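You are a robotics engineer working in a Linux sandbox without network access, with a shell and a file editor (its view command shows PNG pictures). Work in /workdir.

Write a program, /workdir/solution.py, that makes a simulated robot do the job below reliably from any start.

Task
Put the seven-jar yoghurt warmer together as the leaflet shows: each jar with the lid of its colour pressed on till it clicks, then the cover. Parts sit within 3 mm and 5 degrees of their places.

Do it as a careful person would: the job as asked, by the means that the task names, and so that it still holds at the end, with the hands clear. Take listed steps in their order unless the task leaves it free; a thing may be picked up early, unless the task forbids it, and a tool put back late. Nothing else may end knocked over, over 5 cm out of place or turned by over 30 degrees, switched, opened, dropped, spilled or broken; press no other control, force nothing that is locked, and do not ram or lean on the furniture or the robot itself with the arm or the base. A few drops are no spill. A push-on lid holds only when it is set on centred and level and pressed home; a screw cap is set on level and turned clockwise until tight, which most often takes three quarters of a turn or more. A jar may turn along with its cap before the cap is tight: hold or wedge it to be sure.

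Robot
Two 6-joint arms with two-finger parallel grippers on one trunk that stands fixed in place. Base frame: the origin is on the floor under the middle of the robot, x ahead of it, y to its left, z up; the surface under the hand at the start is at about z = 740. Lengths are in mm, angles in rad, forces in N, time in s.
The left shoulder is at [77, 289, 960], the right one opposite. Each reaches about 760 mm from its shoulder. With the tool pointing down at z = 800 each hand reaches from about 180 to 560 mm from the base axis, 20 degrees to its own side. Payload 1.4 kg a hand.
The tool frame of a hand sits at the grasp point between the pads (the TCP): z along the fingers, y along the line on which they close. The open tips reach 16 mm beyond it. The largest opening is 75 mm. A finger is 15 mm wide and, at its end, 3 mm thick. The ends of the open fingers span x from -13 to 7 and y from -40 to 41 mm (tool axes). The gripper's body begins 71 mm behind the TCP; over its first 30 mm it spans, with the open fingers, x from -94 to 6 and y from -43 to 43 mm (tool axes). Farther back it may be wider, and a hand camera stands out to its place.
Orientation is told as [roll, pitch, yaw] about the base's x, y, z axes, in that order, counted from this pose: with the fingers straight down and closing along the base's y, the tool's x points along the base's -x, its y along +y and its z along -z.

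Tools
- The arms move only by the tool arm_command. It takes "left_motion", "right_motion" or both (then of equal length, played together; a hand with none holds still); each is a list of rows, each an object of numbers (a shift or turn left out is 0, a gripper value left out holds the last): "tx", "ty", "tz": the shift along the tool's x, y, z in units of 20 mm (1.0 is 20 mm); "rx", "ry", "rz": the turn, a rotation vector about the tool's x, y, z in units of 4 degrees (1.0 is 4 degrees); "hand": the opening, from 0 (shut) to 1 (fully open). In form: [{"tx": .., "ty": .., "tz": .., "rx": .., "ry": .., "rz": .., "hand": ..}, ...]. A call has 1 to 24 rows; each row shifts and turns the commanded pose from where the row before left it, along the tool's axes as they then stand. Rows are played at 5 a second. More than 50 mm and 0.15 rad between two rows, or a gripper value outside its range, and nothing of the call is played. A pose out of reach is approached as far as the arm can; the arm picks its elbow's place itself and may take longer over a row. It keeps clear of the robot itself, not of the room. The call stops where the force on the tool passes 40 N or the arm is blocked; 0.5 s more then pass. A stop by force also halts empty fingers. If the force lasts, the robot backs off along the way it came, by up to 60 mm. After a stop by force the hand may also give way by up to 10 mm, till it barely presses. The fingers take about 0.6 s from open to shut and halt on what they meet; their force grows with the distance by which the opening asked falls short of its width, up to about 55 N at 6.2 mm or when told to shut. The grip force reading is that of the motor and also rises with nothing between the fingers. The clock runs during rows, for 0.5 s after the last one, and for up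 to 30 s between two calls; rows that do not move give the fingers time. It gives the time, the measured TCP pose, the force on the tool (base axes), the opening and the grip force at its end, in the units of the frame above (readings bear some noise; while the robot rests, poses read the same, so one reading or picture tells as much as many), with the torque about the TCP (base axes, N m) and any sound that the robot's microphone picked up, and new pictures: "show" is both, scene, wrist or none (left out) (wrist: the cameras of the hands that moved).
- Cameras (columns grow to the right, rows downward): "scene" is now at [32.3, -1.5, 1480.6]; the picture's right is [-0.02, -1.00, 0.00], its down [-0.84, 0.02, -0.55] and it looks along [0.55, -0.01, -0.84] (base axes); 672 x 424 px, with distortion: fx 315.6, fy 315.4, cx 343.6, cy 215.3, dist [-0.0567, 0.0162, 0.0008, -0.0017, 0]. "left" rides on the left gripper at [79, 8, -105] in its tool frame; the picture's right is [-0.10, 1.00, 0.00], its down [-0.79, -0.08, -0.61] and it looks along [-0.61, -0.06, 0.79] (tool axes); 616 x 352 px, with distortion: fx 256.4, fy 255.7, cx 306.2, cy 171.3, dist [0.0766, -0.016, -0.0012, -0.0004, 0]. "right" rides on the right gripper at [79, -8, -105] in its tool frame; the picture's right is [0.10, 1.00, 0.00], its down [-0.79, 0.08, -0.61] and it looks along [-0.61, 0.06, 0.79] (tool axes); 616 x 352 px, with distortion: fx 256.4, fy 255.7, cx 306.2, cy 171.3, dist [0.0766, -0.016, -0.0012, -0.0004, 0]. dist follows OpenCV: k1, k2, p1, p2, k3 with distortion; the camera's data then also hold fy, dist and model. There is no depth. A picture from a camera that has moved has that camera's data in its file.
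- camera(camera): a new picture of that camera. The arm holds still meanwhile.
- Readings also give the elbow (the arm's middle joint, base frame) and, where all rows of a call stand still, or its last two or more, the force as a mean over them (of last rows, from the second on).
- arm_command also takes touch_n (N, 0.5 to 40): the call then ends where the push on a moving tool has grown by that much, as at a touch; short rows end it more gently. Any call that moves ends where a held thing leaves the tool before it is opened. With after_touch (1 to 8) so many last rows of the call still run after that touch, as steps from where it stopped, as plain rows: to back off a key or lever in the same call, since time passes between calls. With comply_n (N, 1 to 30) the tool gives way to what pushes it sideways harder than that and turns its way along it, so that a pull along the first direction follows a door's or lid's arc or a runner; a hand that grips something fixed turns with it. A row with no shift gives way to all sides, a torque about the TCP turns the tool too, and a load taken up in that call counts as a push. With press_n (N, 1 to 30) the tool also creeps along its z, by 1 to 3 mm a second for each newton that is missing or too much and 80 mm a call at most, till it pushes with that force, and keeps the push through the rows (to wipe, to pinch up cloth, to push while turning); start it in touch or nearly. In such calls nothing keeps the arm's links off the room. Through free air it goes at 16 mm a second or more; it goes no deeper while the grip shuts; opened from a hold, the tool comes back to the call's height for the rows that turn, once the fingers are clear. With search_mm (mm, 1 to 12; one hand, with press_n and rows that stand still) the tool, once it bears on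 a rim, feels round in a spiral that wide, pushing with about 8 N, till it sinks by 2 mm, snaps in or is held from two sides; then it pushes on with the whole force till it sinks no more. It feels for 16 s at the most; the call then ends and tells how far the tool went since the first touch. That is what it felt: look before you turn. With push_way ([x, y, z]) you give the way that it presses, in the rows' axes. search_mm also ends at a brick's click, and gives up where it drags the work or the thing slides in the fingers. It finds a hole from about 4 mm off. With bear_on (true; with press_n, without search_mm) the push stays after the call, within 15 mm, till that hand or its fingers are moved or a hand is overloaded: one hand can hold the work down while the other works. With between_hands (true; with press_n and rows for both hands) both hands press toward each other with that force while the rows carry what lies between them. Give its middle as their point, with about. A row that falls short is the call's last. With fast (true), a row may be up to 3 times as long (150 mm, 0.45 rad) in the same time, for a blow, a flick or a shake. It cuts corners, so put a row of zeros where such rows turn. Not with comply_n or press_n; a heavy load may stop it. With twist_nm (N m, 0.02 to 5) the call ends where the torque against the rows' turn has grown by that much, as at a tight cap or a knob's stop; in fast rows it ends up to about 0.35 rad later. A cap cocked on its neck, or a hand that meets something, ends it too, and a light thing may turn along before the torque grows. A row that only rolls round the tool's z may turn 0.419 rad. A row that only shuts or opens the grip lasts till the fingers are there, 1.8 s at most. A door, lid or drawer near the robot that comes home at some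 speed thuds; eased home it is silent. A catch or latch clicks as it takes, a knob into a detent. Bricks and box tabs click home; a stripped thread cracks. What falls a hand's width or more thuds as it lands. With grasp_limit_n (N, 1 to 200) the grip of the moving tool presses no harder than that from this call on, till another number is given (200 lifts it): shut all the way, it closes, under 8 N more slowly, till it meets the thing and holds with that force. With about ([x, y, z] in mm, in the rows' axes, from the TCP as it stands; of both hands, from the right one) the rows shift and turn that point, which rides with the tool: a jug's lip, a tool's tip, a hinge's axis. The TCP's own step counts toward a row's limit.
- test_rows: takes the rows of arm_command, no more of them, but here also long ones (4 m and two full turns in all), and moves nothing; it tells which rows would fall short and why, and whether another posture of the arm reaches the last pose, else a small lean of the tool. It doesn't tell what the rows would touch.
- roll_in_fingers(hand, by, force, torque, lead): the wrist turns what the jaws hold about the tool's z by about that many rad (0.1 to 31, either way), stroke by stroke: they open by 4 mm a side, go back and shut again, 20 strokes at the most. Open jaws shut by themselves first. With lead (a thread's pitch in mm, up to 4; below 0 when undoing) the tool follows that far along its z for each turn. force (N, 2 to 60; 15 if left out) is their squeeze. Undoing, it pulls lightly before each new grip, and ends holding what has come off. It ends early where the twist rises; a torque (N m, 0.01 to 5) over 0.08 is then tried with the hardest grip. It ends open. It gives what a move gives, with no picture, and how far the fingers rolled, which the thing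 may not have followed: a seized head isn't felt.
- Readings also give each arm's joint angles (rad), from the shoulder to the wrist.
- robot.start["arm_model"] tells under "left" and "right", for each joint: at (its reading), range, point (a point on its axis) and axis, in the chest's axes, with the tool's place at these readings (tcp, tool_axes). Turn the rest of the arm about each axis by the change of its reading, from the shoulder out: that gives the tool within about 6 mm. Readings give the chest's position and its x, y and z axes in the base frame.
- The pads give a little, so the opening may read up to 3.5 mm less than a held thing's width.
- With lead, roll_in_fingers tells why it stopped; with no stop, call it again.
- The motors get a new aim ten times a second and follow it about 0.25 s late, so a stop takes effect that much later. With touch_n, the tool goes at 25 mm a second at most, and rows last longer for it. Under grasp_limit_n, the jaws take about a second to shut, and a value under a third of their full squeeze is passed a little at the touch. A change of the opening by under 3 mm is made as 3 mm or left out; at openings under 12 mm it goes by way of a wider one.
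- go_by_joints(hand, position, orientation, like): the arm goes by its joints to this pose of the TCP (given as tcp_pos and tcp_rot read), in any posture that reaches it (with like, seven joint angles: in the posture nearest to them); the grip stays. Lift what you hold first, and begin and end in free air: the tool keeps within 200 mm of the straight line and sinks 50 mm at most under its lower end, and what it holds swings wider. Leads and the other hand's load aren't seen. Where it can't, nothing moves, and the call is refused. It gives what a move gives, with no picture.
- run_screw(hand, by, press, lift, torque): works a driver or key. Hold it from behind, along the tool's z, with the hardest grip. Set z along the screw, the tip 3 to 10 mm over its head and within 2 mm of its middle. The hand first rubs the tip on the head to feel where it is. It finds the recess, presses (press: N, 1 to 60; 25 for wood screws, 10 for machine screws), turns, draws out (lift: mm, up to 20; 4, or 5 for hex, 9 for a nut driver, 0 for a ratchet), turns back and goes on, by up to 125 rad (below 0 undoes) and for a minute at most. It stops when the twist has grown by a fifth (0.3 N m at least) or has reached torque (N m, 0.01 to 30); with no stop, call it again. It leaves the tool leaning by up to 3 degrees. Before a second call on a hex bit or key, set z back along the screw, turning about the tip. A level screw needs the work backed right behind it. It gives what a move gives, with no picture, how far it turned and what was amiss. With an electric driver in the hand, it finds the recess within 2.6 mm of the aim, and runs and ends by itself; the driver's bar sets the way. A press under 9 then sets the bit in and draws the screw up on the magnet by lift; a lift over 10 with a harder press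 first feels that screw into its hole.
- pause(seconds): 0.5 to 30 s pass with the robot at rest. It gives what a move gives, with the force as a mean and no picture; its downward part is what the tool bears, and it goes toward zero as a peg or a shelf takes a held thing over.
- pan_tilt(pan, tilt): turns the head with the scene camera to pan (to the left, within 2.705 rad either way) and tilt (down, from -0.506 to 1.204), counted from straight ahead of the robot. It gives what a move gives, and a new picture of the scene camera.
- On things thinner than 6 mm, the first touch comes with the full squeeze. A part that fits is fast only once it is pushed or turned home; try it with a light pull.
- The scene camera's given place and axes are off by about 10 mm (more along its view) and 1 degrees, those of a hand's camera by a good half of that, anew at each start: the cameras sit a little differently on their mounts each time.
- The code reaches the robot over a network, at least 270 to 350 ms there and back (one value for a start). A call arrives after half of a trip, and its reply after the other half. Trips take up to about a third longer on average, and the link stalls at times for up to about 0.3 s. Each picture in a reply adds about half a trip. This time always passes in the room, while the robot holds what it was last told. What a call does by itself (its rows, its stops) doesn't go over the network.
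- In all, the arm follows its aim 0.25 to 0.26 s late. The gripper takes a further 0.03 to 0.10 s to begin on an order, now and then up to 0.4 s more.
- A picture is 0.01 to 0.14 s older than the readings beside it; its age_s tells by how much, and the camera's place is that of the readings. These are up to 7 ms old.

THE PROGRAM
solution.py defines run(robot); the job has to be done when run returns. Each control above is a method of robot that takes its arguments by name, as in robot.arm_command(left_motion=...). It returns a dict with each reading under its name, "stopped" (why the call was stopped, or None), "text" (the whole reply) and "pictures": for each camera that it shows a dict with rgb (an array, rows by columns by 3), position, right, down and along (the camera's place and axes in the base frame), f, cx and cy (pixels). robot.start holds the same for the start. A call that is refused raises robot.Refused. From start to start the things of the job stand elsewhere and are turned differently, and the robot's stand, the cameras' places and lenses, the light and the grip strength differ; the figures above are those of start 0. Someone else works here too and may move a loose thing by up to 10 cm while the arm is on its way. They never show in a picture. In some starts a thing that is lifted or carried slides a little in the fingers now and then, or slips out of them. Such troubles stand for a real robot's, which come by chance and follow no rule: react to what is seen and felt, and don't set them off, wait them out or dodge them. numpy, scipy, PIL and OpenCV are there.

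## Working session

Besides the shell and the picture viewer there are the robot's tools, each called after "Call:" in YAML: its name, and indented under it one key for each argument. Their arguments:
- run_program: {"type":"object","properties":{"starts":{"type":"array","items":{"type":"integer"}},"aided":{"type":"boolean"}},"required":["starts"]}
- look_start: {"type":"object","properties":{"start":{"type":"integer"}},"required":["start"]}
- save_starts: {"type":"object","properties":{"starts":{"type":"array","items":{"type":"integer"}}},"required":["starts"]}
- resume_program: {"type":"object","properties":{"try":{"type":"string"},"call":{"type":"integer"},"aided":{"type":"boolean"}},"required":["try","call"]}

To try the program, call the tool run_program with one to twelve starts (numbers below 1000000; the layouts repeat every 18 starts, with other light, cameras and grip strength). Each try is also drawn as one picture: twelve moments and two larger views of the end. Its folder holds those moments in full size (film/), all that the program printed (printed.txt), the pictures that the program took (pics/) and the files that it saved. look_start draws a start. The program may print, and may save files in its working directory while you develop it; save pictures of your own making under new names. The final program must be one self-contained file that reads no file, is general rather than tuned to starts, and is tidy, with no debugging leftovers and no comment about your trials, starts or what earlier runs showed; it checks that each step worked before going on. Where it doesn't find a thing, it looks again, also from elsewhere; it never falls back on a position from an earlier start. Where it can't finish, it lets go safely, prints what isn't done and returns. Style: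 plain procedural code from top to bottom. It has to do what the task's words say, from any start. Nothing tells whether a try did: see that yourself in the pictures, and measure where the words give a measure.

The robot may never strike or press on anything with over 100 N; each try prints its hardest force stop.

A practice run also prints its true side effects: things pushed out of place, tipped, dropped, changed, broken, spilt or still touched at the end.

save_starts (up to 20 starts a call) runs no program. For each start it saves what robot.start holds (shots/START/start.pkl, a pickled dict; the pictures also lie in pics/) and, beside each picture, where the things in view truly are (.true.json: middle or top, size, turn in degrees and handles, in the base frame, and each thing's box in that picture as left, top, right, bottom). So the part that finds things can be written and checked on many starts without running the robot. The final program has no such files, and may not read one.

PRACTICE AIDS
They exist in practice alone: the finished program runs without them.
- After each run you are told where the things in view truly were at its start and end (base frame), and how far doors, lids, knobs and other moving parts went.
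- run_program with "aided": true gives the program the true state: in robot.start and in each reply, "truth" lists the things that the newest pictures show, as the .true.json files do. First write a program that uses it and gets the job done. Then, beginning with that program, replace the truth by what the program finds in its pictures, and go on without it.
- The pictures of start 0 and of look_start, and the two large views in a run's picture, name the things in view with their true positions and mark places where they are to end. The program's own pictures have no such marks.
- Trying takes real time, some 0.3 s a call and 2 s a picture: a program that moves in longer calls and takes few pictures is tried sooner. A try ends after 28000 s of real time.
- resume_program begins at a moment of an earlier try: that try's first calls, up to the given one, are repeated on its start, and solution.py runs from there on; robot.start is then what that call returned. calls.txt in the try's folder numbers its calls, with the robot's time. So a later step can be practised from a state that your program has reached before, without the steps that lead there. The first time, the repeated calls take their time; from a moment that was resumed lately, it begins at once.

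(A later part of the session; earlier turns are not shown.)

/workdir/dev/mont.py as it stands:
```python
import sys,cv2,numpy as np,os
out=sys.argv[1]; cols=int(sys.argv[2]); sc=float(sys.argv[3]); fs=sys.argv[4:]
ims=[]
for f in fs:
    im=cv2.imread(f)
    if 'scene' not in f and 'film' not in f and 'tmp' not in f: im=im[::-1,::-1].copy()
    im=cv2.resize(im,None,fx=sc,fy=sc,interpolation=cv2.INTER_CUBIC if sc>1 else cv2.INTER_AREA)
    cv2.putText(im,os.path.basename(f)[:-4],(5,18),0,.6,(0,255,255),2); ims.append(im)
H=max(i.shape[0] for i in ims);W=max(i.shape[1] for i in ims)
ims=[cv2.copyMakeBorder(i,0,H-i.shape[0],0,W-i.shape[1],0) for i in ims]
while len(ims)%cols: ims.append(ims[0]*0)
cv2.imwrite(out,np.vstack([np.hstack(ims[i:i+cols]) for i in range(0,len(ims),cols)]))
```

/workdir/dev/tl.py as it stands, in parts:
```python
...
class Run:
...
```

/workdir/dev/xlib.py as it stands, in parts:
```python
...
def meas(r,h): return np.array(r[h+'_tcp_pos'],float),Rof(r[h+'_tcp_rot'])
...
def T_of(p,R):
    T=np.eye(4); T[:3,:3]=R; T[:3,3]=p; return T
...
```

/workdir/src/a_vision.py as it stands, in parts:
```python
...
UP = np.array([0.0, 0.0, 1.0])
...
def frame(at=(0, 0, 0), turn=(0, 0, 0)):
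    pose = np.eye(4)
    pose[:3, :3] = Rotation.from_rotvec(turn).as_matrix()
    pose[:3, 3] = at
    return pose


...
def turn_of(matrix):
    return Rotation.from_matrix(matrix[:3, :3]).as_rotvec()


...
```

Call:
run_program:
  starts: [1,2,5,12,13,16]
  aided: true

```text
start 1: the program ran to its end; ended at 63 s after 19 calls; force stops 0; side effects: none; picture: runs/013_start1/film.png
truly, at the start (base frame, mm): jar warmer middle [535.0, -154.0, 769.0], turned -82.0 degrees; white banded jar middle [425.0, -343.0, 784.0], turned -90.0 degrees; red banded jar middle [425.0, -421.0, 784.0], turned -90.0 degrees; green banded jar middle [520.0, -343.0, 784.0], turned -90.0 degrees; red banded jar middle [425.0, -499.0, 784.0], turned -90.0 degrees; green banded jar middle [520.0, -421.0, 784.0], turned -90.0 degrees; red banded jar middle [615.0, -343.0, 784.0], turned -90.0 degrees; green banded jar middle [615.0, -421.0, 784.0], turned -90.0 degrees; warmer cover middle [494.0, 299.0, 797.0], turned -104.0 degrees; white snap lid middle [520.0, -499.0, 756.0], turned -90.0 degrees; red snap lid middle [425.0, -577.0, 756.0], turned -90.0 degrees; green snap lid middle [520.0, -577.0, 756.0], turned -90.0 degrees; red snap lid middle [425.0, 467.0, 756.0], turned -104.0 degrees; green snap lid middle [615.0, -577.0, 756.0], turned -90.0 degrees; red snap lid middle [615.0, -499.0, 756.0], turned -90.0 degrees; green snap lid middle [635.0, 414.0, 756.0], turned -104.0 degrees
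truly, at the end (base frame, mm): jar warmer middle [535.0, -154.0, 769.0], turned -82.0 degrees; white banded jar middle [451.0, -359.0, 784.0], turned -90.0 degrees; red banded jar middle [425.0, -421.0, 784.0], turned -90.0 degrees; green banded jar middle [520.0, -343.0, 784.0], turned -90.0 degrees; red banded jar middle [425.0, -499.0, 784.0], turned -90.0 degrees; green banded jar middle [520.0, -421.0, 784.0], turned -90.0 degrees; red banded jar middle [615.0, -343.0, 784.0], turned -90.0 degrees; green banded jar middle [615.0, -421.0, 784.0], turned -90.0 degrees; warmer cover middle [494.0, 299.0, 797.0], turned -104.0 degrees; white snap lid middle [520.0, -499.0, 756.0], turned -90.0 degrees; red snap lid middle [425.0, -577.0, 756.0], turned -90.0 degrees; green snap lid middle [520.0, -577.0, 756.0], turned -90.0 degrees; red snap lid middle [425.0, 467.0, 756.0], turned -104.0 degrees; green snap lid middle [615.0, -577.0, 756.0], turned -90.0 degrees; red snap lid middle [615.0, -499.0, 756.0], turned -90.0 degrees; green snap lid middle [635.0, 414.0, 756.0], turned -104.0 degrees
label [0.   0.   0.   0.17 0.   0.  ]
cal right [ 538.7 -157.2  741.3] [-2.6 -0.6  9.3] 0.83
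cal right [ 540.1 -153.7  745.1] [-2.4 -0.7  8.9] 0.84
cal right [ 540.5 -158.3  741.2] [-2.7 -0.3  8.8] 0.91
cal right [ 537.5 -159.4  737.5] [-2.8 -0.2  9.3] 0.87
E right [-1.1 -6.3  3. ] [-1.6 -0.2  2.6] [22.3 15.6] res 4.6
cal left [ 526.3 -143.3  732.2] [-0.1  3.8  9.6] 0.83
cal left [ 528.9 -145.1  736.2] [-0.1  4.2  9.3] 0.9
cal left [ 529.  -145.6  733.6] [-0.3  4.   9.2] 0.91
cal left [ 529.4 -140.6  731.2] [0.1 3.3 9.7] 0.81
E left [ 3.8 -3.3 -3.8] [-1.5 -2.2  3.8] [ 9.6 29.3] res 4.4
cpu 7

start 2: the program crashed; ended at 7 s after 3 calls; force stops 0; side effects: none; picture: runs/013_start2/film.png
truly, at the start (base frame, mm): jar warmer middle [517.0, -132.0, 769.0], turned -107.0 degrees; white banded jar middle [425.0, -343.0, 784.0], turned -90.0 degrees; red banded jar middle [425.0, -421.0, 784.0], turned -90.0 degrees; green banded jar middle [520.0, -343.0, 784.0], turned -90.0 degrees; red banded jar middle [425.0, -499.0, 784.0], turned -90.0 degrees; green banded jar middle [520.0, -421.0, 784.0], turned -90.0 degrees; red banded jar middle [615.0, -343.0, 784.0], turned -90.0 degrees; green banded jar middle [615.0, -421.0, 784.0], turned -90.0 degrees; warmer cover middle [484.0, 323.0, 797.0], turned -89.0 degrees; white snap lid middle [520.0, -499.0, 756.0], turned -90.0 degrees; red snap lid middle [425.0, -577.0, 756.0], turned -90.0 degrees; green snap lid middle [520.0, -577.0, 756.0], turned -90.0 degrees; red snap lid middle [374.0, 467.0, 756.0], turned -89.0 degrees; green snap lid middle [615.0, -577.0, 756.0], turned -90.0 degrees; red snap lid middle [615.0, -499.0, 756.0], turned -90.0 degrees; green snap lid middle [590.0, 471.0, 756.0], turned -89.0 degrees
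truly, at the end (base frame, mm): jar warmer middle [517.0, -132.0, 769.0], turned -107.0 degrees; white banded jar middle [425.0, -343.0, 784.0], turned -90.0 degrees; red banded jar middle [425.0, -421.0, 784.0], turned -90.0 degrees; green banded jar middle [520.0, -343.0, 784.0], turned -90.0 degrees; red banded jar middle [425.0, -499.0, 784.0], turned -90.0 degrees; green banded jar middle [520.0, -421.0, 784.0], turned -90.0 degrees; red banded jar middle [615.0, -343.0, 784.0], turned -90.0 degrees; green banded jar middle [615.0, -421.0, 784.0], turned -90.0 degrees; warmer cover middle [484.0, 323.0, 797.0], turned -89.0 degrees; white snap lid middle [520.0, -499.0, 756.0], turned -90.0 degrees; red snap lid middle [425.0, -577.0, 756.0], turned -90.0 degrees; green snap lid middle [520.0, -577.0, 756.0], turned -90.0 degrees; red snap lid middle [374.0, 467.0, 756.0], turned -89.0 degrees; green snap lid middle [615.0, -577.0, 756.0], turned -90.0 degrees; red snap lid middle [615.0, -499.0, 756.0], turned -90.0 degrees; green snap lid middle [590.0, 471.0, 756.0], turned -89.0 degrees
label [0.   0.   0.06 0.   0.   0.  ]
cpu 2
Traceback (most recent call last):
  File "solution.py", line 537, in run
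    _run(_Rec(robot))
    ~~~~^^^^^^^^^^^^^
  File "solution.py", line 499, in run
    W = survey_warmer(view); out['Ws'] = W.copy(); W[2, 3] = TABLE_Z
                                         ^^^^^^
AttributeError: 'NoneType' object has no attribute 'copy'

start 5: the program ran to its end; ended at 63 s after 19 calls; force stops 0; side effects: none; picture: runs/013_start5/film.png
truly, at the start (base frame, mm): jar warmer middle [529.0, -144.0, 769.0], turned -83.0 degrees; white banded jar middle [425.0, -343.0, 784.0], turned -90.0 degrees; red banded jar middle [425.0, -421.0, 784.0], turned -90.0 degrees; green banded jar middle [520.0, -343.0, 784.0], turned -90.0 degrees; red banded jar middle [425.0, -499.0, 784.0], turned -90.0 degrees; green banded jar middle [520.0, -421.0, 784.0], turned -90.0 degrees; red banded jar middle [615.0, -343.0, 784.0], turned -90.0 degrees; green banded jar middle [615.0, -421.0, 784.0], turned -90.0 degrees; warmer cover middle [511.0, 331.0, 797.0], turned -90.0 degrees; white snap lid middle [520.0, -499.0, 756.0], turned -90.0 degrees; red snap lid middle [425.0, -577.0, 756.0], turned -90.0 degrees; green snap lid middle [520.0, -577.0, 756.0], turned -90.0 degrees; red snap lid middle [402.0, 477.0, 756.0], turned -90.0 degrees; green snap lid middle [615.0, -577.0, 756.0], turned -90.0 degrees; red snap lid middle [615.0, -499.0, 756.0], turned -90.0 degrees; green snap lid middle [618.0, 478.0, 756.0], turned -90.0 degrees
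truly, at the end (base frame, mm): jar warmer middle [529.0, -144.0, 769.0], turned -83.0 degrees; white banded jar middle [425.0, -343.0, 784.0], turned -90.0 degrees; red banded jar middle [425.0, -421.0, 784.0], turned -90.0 degrees; green banded jar middle [520.0, -343.0, 784.0], turned -90.0 degrees; red banded jar middle [425.0, -499.0, 784.0], turned -90.0 degrees; green banded jar middle [520.0, -421.0, 784.0], turned -90.0 degrees; red banded jar middle [615.0, -343.0, 784.0], turned -90.0 degrees; green banded jar middle [615.0, -421.0, 784.0], turned -90.0 degrees; warmer cover middle [511.0, 331.0, 797.0], turned -90.0 degrees; white snap lid middle [520.0, -499.0, 756.0], turned -90.0 degrees; red snap lid middle [425.0, -577.0, 756.0], turned -90.0 degrees; green snap lid middle [520.0, -577.0, 756.0], turned -90.0 degrees; red snap lid middle [402.0, 477.0, 756.0], turned -90.0 degrees; green snap lid middle [615.0, -577.0, 756.0], turned -90.0 degrees; red snap lid middle [615.0, -499.0, 756.0], turned -90.0 degrees; green snap lid middle [618.0, 478.0, 756.0], turned -90.0 degrees
label [0.   0.   0.   0.24 0.   0.  ]
cal right [ 524.8 -148.   735.8] [-0.4  1.8  5.9] 0.8
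cal right [ 526.8 -148.5  736.3] [-0.5  1.4  5.8] 0.79
cal right [ 527.2 -147.2  736.1] [-0.1  1.9  5.8] 0.93
cal right [ 525.2 -148.6  735.3] [-0.4  2.3  5.7] 0.88
E right [ 1.8 -0.1 -2.4] [ 0.4 -1.7  0.3] [-4.7 -2.5] res 2.6
cal left [ 525.  -128.8  734.5] [1.3 2.9 9.3] 0.66
cal left [ 525.3 -131.5  732.9] [1.7 3.7 8.8] 0.71
cal left [ 526.4 -133.5  734.9] [1.2 3.3 9.4] 0.78
cal left [ 528.2 -127.1  736.2] [1.5 2.5 9.6] 0.63
E left [-0.3 -1.2 -2.5] [-2.8 -2.8 -0.3] [ 1.6 12.6] res 2.0
cpu 8

start 12: the program ran to its end; ended at 62 s after 19 calls; force stops 0; side effects: none; picture: runs/013_start12/film.png
truly, at the start (base frame, mm): jar warmer middle [482.0, -129.0, 769.0], turned -107.0 degrees; white banded jar middle [425.0, -343.0, 784.0], turned -90.0 degrees; red banded jar middle [425.0, -421.0, 784.0], turned -90.0 degrees; green banded jar middle [520.0, -343.0, 784.0], turned -90.0 degrees; red banded jar middle [425.0, -499.0, 784.0], turned -90.0 degrees; green banded jar middle [520.0, -421.0, 784.0], turned -90.0 degrees; red banded jar middle [615.0, -343.0, 784.0], turned -90.0 degrees; green banded jar middle [615.0, -421.0, 784.0], turned -90.0 degrees; warmer cover middle [484.0, 317.0, 797.0], turned -89.0 degrees; white snap lid middle [520.0, -499.0, 756.0], turned -90.0 degrees; red snap lid middle [425.0, -577.0, 756.0], turned -90.0 degrees; green snap lid middle [520.0, -577.0, 756.0], turned -90.0 degrees; red snap lid middle [374.0, 462.0, 756.0], turned -89.0 degrees; green snap lid middle [615.0, -577.0, 756.0], turned -90.0 degrees; red snap lid middle [615.0, -499.0, 756.0], turned -90.0 degrees; green snap lid middle [590.0, 464.0, 756.0], turned -89.0 degrees
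truly, at the end (base frame, mm): jar warmer middle [482.0, -129.0, 769.0], turned -107.0 degrees; white banded jar middle [425.0, -343.0, 784.0], turned -90.0 degrees; red banded jar middle [425.0, -421.0, 784.0], turned -90.0 degrees; green banded jar middle [520.0, -343.0, 784.0], turned -90.0 degrees; red banded jar middle [425.0, -499.0, 784.0], turned -90.0 degrees; green banded jar middle [520.0, -421.0, 784.0], turned -90.0 degrees; red banded jar middle [615.0, -343.0, 784.0], turned -90.0 degrees; green banded jar middle [615.0, -421.0, 784.0], turned -90.0 degrees; warmer cover middle [484.0, 317.0, 797.0], turned -89.0 degrees; white snap lid middle [520.0, -499.0, 756.0], turned -90.0 degrees; red snap lid middle [425.0, -577.0, 756.0], turned -90.0 degrees; green snap lid middle [520.0, -577.0, 756.0], turned -90.0 degrees; red snap lid middle [374.0, 462.0, 756.0], turned -89.0 degrees; green snap lid middle [615.0, -577.0, 756.0], turned -90.0 degrees; red snap lid middle [615.0, -499.0, 756.0], turned -90.0 degrees; green snap lid middle [590.0, 464.0, 756.0], turned -89.0 degrees
label [0.   0.   0.48 0.   0.   0.  ]
cal right [ 480.  -127.2  738.7] [ 0.3  0.9 44.7] 0.84
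cal right [ 480.7 -127.6  737.6] [ 0.2  1.2 44.8] 0.78
cal right [ 482.9 -129.2  738.6] [ 0.   1.  44.6] 0.95
cal right [ 481.1 -128.6  739.1] [ 0.5  0.8 44.6] 0.85
E right [-0.8  2.6  0.4] [ 1.  -0.9  1.4] [  6.9 -12.6] res 1.5
cal left [ 486.3 -121.6  739.2] [ 2.  -1.2 42.7] 0.8
cal left [ 486.5 -122.4  735.5] [ 2.  -1.1 42.7] 0.79
cal left [ 487.8 -123.8  739.6] [ 1.9 -1.1 43.3] 0.91
cal left [ 486.3 -123.4  742.7] [ 1.8 -1.3 42.7] 0.79
E left [0.6 3.6 1.3] [ 1.6 -1.2 -0.7] [ 10.9 -10.8] res 4.1
cpu 7

start 13: the program ran to its end; ended at 62 s after 19 calls; force stops 0; side effects: none; picture: runs/013_start13/film.png
truly, at the start (base frame, mm): jar warmer middle [501.0, -78.0, 769.0], turned -108.0 degrees; white banded jar middle [425.0, -293.0, 784.0], turned -90.0 degrees; red banded jar middle [425.0, -371.0, 784.0], turned -90.0 degrees; green banded jar middle [520.0, -293.0, 784.0], turned -90.0 degrees; red banded jar middle [425.0, -449.0, 784.0], turned -90.0 degrees; green banded jar middle [520.0, -371.0, 784.0], turned -90.0 degrees; red banded jar middle [615.0, -293.0, 784.0], turned -90.0 degrees; green banded jar middle [615.0, -371.0, 784.0], turned -90.0 degrees; warmer cover middle [507.0, 325.0, 797.0], turned -95.0 degrees; white snap lid middle [520.0, -449.0, 756.0], turned -90.0 degrees; red snap lid middle [425.0, -527.0, 756.0], turned -90.0 degrees; green snap lid middle [520.0, -527.0, 756.0], turned -90.0 degrees; red snap lid middle [412.0, 480.0, 756.0], turned -95.0 degrees; green snap lid middle [615.0, -527.0, 756.0], turned -90.0 degrees; red snap lid middle [615.0, -449.0, 756.0], turned -90.0 degrees; green snap lid middle [627.0, 462.0, 756.0], turned -95.0 degrees
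truly, at the end (base frame, mm): jar warmer middle [501.0, -78.0, 769.0], turned -108.0 degrees; white banded jar middle [451.0, -308.0, 784.0], turned -91.0 degrees; red banded jar middle [425.0, -371.0, 784.0], turned -90.0 degrees; green banded jar middle [520.0, -293.0, 784.0], turned -90.0 degrees; red banded jar middle [425.0, -449.0, 784.0], turned -90.0 degrees; green banded jar middle [520.0, -371.0, 784.0], turned -90.0 degrees; red banded jar middle [615.0, -293.0, 784.0], turned -90.0 degrees; green banded jar middle [615.0, -371.0, 784.0], turned -90.0 degrees; warmer cover middle [507.0, 325.0, 797.0], turned -95.0 degrees; white snap lid middle [520.0, -449.0, 756.0], turned -90.0 degrees; red snap lid middle [425.0, -527.0, 756.0], turned -90.0 degrees; green snap lid middle [520.0, -527.0, 756.0], turned -90.0 degrees; red snap lid middle [412.0, 480.0, 756.0], turned -95.0 degrees; green snap lid middle [615.0, -527.0, 756.0], turned -90.0 degrees; red snap lid middle [615.0, -449.0, 756.0], turned -90.0 degrees; green snap lid middle [627.0, 462.0, 756.0], turned -95.0 degrees
label [0.   0.   0.64 0.   0.   0.  ]
cal right [512.1 -80.  749.3] [-1.3 -2.1 38.5] 0.83
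cal right [510.3 -74.8 754.6] [-0.4 -3.5 38.3] 0.82
cal right [509.7 -75.9 749.2] [-0.6 -2.1 38. ] 0.96
cal right [511.4 -85.1 743.5] [-2.1 -1.2 38.4] 0.83
E right [-1.6 -6.2  7.9] [-2.4  1.9 -2. ] [ 0.5 -2.8] res 6.6
cal left [498.3 -94.5 750.9] [-3.1  2.2 42.3] 0.88
cal left [501.5 -89.7 753.9] [-3.3  1.7 42. ] 0.89
cal left [498.9 -93.2 750. ] [-3.4  2.1 41.9] 0.98
cal left [495.9 -94.5 747.3] [-3.3  2.5 42.4] 0.89
E left [-1.9 -7.8  8.8] [-2.9  1.6  1.8] [-10.  -19.4] res 5.3
cpu 8

start 16: the program ran to its end; ended at 62 s after 19 calls; force stops 0; side effects: none; picture: runs/013_start16/film.png
truly, at the start (base frame, mm): jar warmer middle [512.0, -129.0, 769.0], turned -72.0 degrees; white banded jar middle [425.0, -343.0, 784.0], turned -90.0 degrees; red banded jar middle [425.0, -421.0, 784.0], turned -90.0 degrees; green banded jar middle [520.0, -343.0, 784.0], turned -90.0 degrees; red banded jar middle [425.0, -499.0, 784.0], turned -90.0 degrees; green banded jar middle [520.0, -421.0, 784.0], turned -90.0 degrees; red banded jar middle [615.0, -343.0, 784.0], turned -90.0 degrees; green banded jar middle [615.0, -421.0, 784.0], turned -90.0 degrees; warmer cover middle [515.0, 310.0, 797.0], turned -86.0 degrees; white snap lid middle [520.0, -499.0, 756.0], turned -90.0 degrees; red snap lid middle [425.0, -577.0, 756.0], turned -90.0 degrees; green snap lid middle [520.0, -577.0, 756.0], turned -90.0 degrees; red snap lid middle [398.0, 449.0, 756.0], turned -86.0 degrees; green snap lid middle [615.0, -577.0, 756.0], turned -90.0 degrees; red snap lid middle [615.0, -499.0, 756.0], turned -90.0 degrees; green snap lid middle [614.0, 462.0, 756.0], turned -86.0 degrees
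truly, at the end (base frame, mm): jar warmer middle [512.0, -129.0, 769.0], turned -72.0 degrees; white banded jar middle [425.0, -343.0, 784.0], turned -90.0 degrees; red banded jar middle [425.0, -421.0, 784.0], turned -90.0 degrees; green banded jar middle [520.0, -343.0, 784.0], turned -90.0 degrees; red banded jar middle [425.0, -499.0, 784.0], turned -90.0 degrees; green banded jar middle [520.0, -421.0, 784.0], turned -90.0 degrees; red banded jar middle [615.0, -343.0, 784.0], turned -90.0 degrees; green banded jar middle [615.0, -421.0, 784.0], turned -90.0 degrees; warmer cover middle [515.0, 310.0, 797.0], turned -86.0 degrees; white snap lid middle [520.0, -499.0, 756.0], turned -90.0 degrees; red snap lid middle [425.0, -577.0, 756.0], turned -90.0 degrees; green snap lid middle [520.0, -577.0, 756.0], turned -90.0 degrees; red snap lid middle [398.0, 449.0, 756.0], turned -86.0 degrees; green snap lid middle [615.0, -577.0, 756.0], turned -90.0 degrees; red snap lid middle [615.0, -499.0, 756.0], turned -90.0 degrees; green snap lid middle [614.0, 462.0, 756.0], turned -86.0 degrees
label [0.   0.   0.   0.26 0.   0.  ]
cal right [ 512.4 -130.9  739.6] [-0.6  0.6 18.1] 0.76
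cal right [ 513.6 -131.   740.2] [-0.6  0.5 17.6] 0.83
cal right [ 514.2 -131.3  739.3] [-0.6  0.7 17.6] 0.95
cal right [ 512.5 -132.3  738.4] [-0.6  0.8 17.8] 0.84
E right [ 0.6 -0.9  0.1] [ 0.  -0.7  0.9] [ 5.4 -9.4] res 1.3
cal left [ 503.9 -124.   735.5] [ 0.3  3.1 18.6] 0.7
cal left [ 507.7 -124.5  738. ] [-0.   3.  17.7] 0.72
cal left [ 509.1 -124.3  736. ] [ 0.2  3.  18.1] 0.83
cal left [ 505.8 -122.7  733.5] [ 0.5  3.1 18.6] 0.72
E left [ 2.3 -4.4 -3.5] [-1.5 -1.8  2. ] [-1.3 -2.1] res 4.1
cpu 8
```

```bash
cd /workdir && cat > tmp/h4.py <<'E'
import sys; sys.path.insert(0,'dev')
from tl import *
from xlib import meas,T_of,fk
TIP=frame((1,0,16))
def chain(m,q):
    T=np.eye(4)
    for a,p,d in zip(m['axis'],m['point'],np.array(q)-m['at']): T=T@frame(p)@frame(turn=np.array(a)*d)@frame(-np.array(p))
    return T@T_of(m['tcp'],Rotation.from_matrix(np.array(m['tool_axes']).T).as_matrix())
for d in sorted(glob.glob('runs/013_*')):
    if d.endswith('start2'): continue
    R=Run(d); o=pickle.load(open(d+'/log.pkl','rb'))
    for h in('right','left'):
        m=R.log[0][2]['arm_model'][h]; eye=o[h[0]+'cal']['eye']
        F={f['call']:f for f in R.fits if f['shape']=='warmer_outline' and h in R.log[f['call']][2]['pictures']}
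        S=[(T_of(*meas(R.log[c][2],h)),np.array(R.log[c][2][h+'_joint angles']),np.linalg.inv(f['cam'])@f['pose']) for c,f in F.items()]
        W0=list(F.values())[0]['pose']; yaw=turn_of(W0)[2]
        w=[t for t in o['scene']['truth'] if t['name']=='jar warmer'][0]['centre']
        def err(x):
            W=np.linalg.inv(frame([W0[0,3]+x[7],W0[1,3]+x[8],740],(yaw+x[9])*UP))
            E=[W@T@np.linalg.inv(chain(m,q))@chain(m,q+x[:7])@TIP@frame(turn=x[10:13])@eye@C for T,q,C in S]
            return np.array([np.r_[e[:3,3],np.degrees(turn_of(e))] for e in E])
        s=least_squares(lambda x:np.r_[(err(x)/[1.5,1.5,1,.4,.4,.4]).ravel(),x[:7]/np.array([.003,.01,.01,.015,.04,.04,.04]),x[10:13]/.01],np.zeros(13))
        print(d[-7:],h[0],np.delete(np.degrees(s.x[:7]),2),np.degrees(s.x[10:]),'W',W0[:2,3]+s.x[7:9]-w[:2]-[2,0],'res',abs(err(s.x)).max(0))
E
python3 tmp/h4.py; rm -f tmp/a.png; python3 dev/mont.py tmp/a.png 3 1 $(ls runs/013_start1/pics/*right.png | tail -n 3) $(ls runs/013_start13/pics/*right.png | tail -n 3)
```

```text
_start1 r [-0.   -0.11  0.52  0.02 -2.44  1.51] [ 0.27 -0.48  0.12] W [-4.17 10.25] res [0.75 1.38 0.28 0.13 0.22 0.12]
_start1 l [ 0.    0.15  0.08 -2.49  2.19 -1.97] [-0.07 -0.13  0.18] W [14.14  8.4 ] res [0.94 0.68 0.43 0.17 0.14 0.15]
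start12 r [-0.   -0.16  0.33 -0.71  0.6   0.91] [ 0.18 -0.34  0.06] W [ 1.85 -1.27] res [0.71 0.99 0.33 0.22 0.09 0.14]
start12 l [-0.    0.2   0.33 -1.43 -2.04  0.38] [-0.17 -0.34 -0.01] W [-0.68 -7.84] res [1.05 0.99 0.73 0.13 0.11 0.2 ]
start13 r [-0.    0.09  0.71  1.71 -3.15 -2.56] [ 0.45 -0.37 -0.18] W [-14.58   6.51] res [0.61 1.27 0.74 0.14 0.08 0.22]
start13 l [ 0.    0.23  0.67  1.21  2.81 -1.36] [-0.2  -0.35  0.11] W [-3.11  7.33] res [1.4  0.79 0.7  0.18 0.12 0.14]
start16 r [-0.   -0.05  0.3  -0.74 -0.62  0.13] [ 0.19 -0.26  0.01] W [1.22 2.05] res [0.76 0.9  0.4  0.07 0.1  0.3 ]
start16 l [ 0.    0.05  0.15 -1.9   2.26 -0.22] [-0.11 -0.34  0.05] W [12.08  6.94] res [1.2  1.02 0.34 0.18 0.11 0.49]
_start5 r [ 0.   -0.1   0.22 -1.61 -0.55 -0.81] [ 0.26 -0.39 -0.06] W [4.61 1.38] res [0.93 1.04 0.18 0.14 0.19 0.14]
_start5 l [ 0.    0.29  0.16 -3.3  -0.39 -2.69] [-0.28 -0.26  0.2 ] W [11.33 -1.36] res [1.01 0.79 1.06 0.19 0.28 0.39]
```

View /workdir/tmp/a.png

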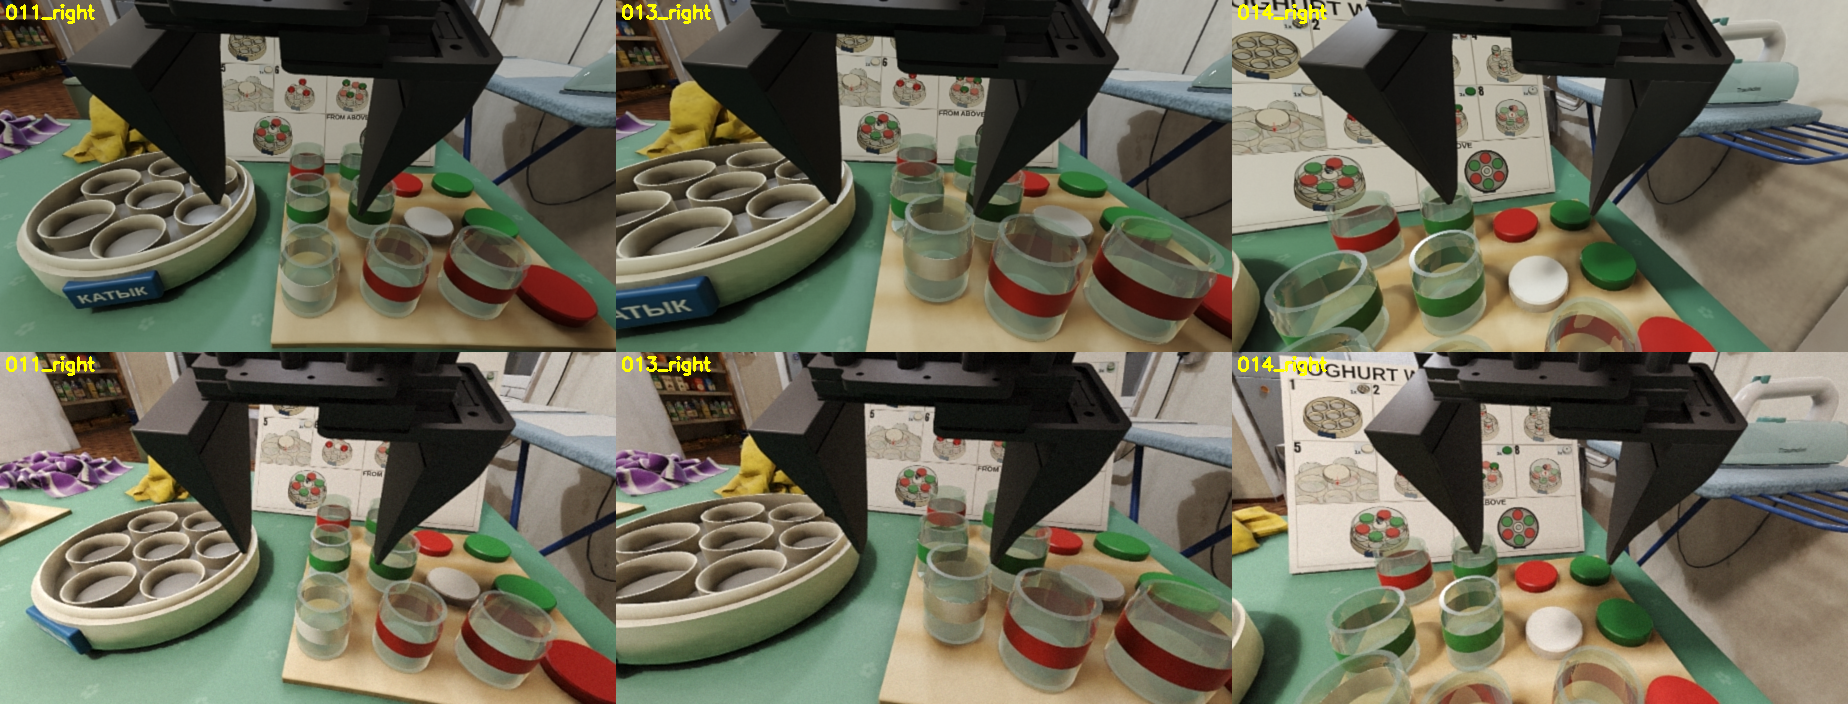

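```bash
cd /workdir && cat >> tmp/h4.py <<'E'
        for nm,pri in(('anch',[.03,.03,.03,.03,.05,.05,.05]),):
            s=least_squares(lambda x:np.r_[(err(x)/[1.5,1.5,1,.4,.4,.4]).ravel(),x[:7]/np.array(pri),x[10:13]/.01,(W0[:2,3]+x[7:9]-w[:2]-[2,0])],np.zeros(13))
            T,q,C=S[2]; print('    ',np.delete(np.degrees(s.x[:7]),2),'tcp off',(chain(m,q+s.x[:7])-chain(m,q))[:3,3],'res',abs(err(s.x)).max(0))
        s=least_squares(lambda x:np.r_[(err(x)/[1.5,1.5,1,.4,.4,.4]).ravel(),x[:7]/.05,x[10:13]/.01,(chain(m,S[2][1]+x[:7])-chain(m,S[2][1]))[:3,3]/4],np.zeros(13))
        print('     W',W0[:2,3]+s.x[7:9]-w[:2]-[2,0],abs(err(s.x)).max(0))
E
python3 tmp/h4.py | grep '^ '
```

```text
     [-1.24 -0.11  0.58 -0.14 -2.44  1.63] tcp off [-2.23 -1.37 -2.1 ] res [0.58 1.57 0.3  0.09 0.17 0.12]
     W [-1.74  1.05] [0.71 1.43 0.28 0.07 0.19 0.12]
     [ 1.35 -0.65  1.4  -2.68  2.11 -2.08] tcp off [-0.12 -8.75  2.52] res [0.76 1.   0.53 0.33 0.29 0.15]
     W [6.   3.91] [0.71 0.74 0.6  0.22 0.16 0.15]
     [ 0.25 -0.52  0.78 -0.88  0.62  0.95] tcp off [-0.57  0.46  0.41] res [0.68 0.82 0.23 0.17 0.07 0.14]
     W [-0.57 -1.22] [0.6  0.7  0.22 0.15 0.07 0.14]
     [-0.62 -0.74  1.8  -1.82 -2.15  0.24] tcp off [-0.77 -0.14 -1.08] res [0.8  1.21 0.81 0.27 0.16 0.2 ]
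     W [ 2.55 -1.41] [0.8  0.95 0.74 0.16 0.1  0.2 ]
     [-1.49  1.7  -1.38  1.99 -3.27 -2.84] tcp off [-0.26 -4.89 -7.67] res [1.12 2.54 0.98 0.06 0.19 0.23]
     W [-7.43  1.89] [0.57 1.93 0.82 0.1  0.05 0.23]
     [ 0.42  1.36 -1.06  1.52  2.94 -1.26] tcp off [ 1.52  6.1  -7.94] res [2.4  0.69 0.59 0.26 0.11 0.15]
     W [-7.29 -2.06] [1.93 0.76 0.71 0.17 0.11 0.15]
     [-0.15 -0.48  0.86 -0.92 -0.59  0.15] tcp off [-0.79  0.43 -0.05] res [0.73 0.87 0.27 0.04 0.11 0.3 ]
     W [ 0.25 -0.63] [0.7  0.88 0.25 0.04 0.09 0.3 ]
     [ 1.18 -0.76  1.49 -2.27  2.16 -0.28] tcp off [-0.95 -6.1   2.06] res [1.39 1.19 0.36 0.28 0.19 0.49]
     W [4.67 3.79] [1.18 1.01 0.43 0.2  0.11 0.49]
     [ 0.04 -1.05  1.47 -1.93 -0.49 -0.8 ] tcp off [0.37 1.34 2.4 ] res [0.97 0.76 0.21 0.12 0.23 0.14]
     W [ 1.06 -0.93] [0.82 0.76 0.19 0.11 0.17 0.14]
     [ 0.48 -1.24  2.67 -3.62 -0.62 -3.22] tcp off [ 1.32 -7.14  2.11] res [1.99 1.17 1.15 0.6  0.39 0.39]
     W [7.47 0.13] [1.21 0.84 1.09 0.32 0.31 0.39]
```

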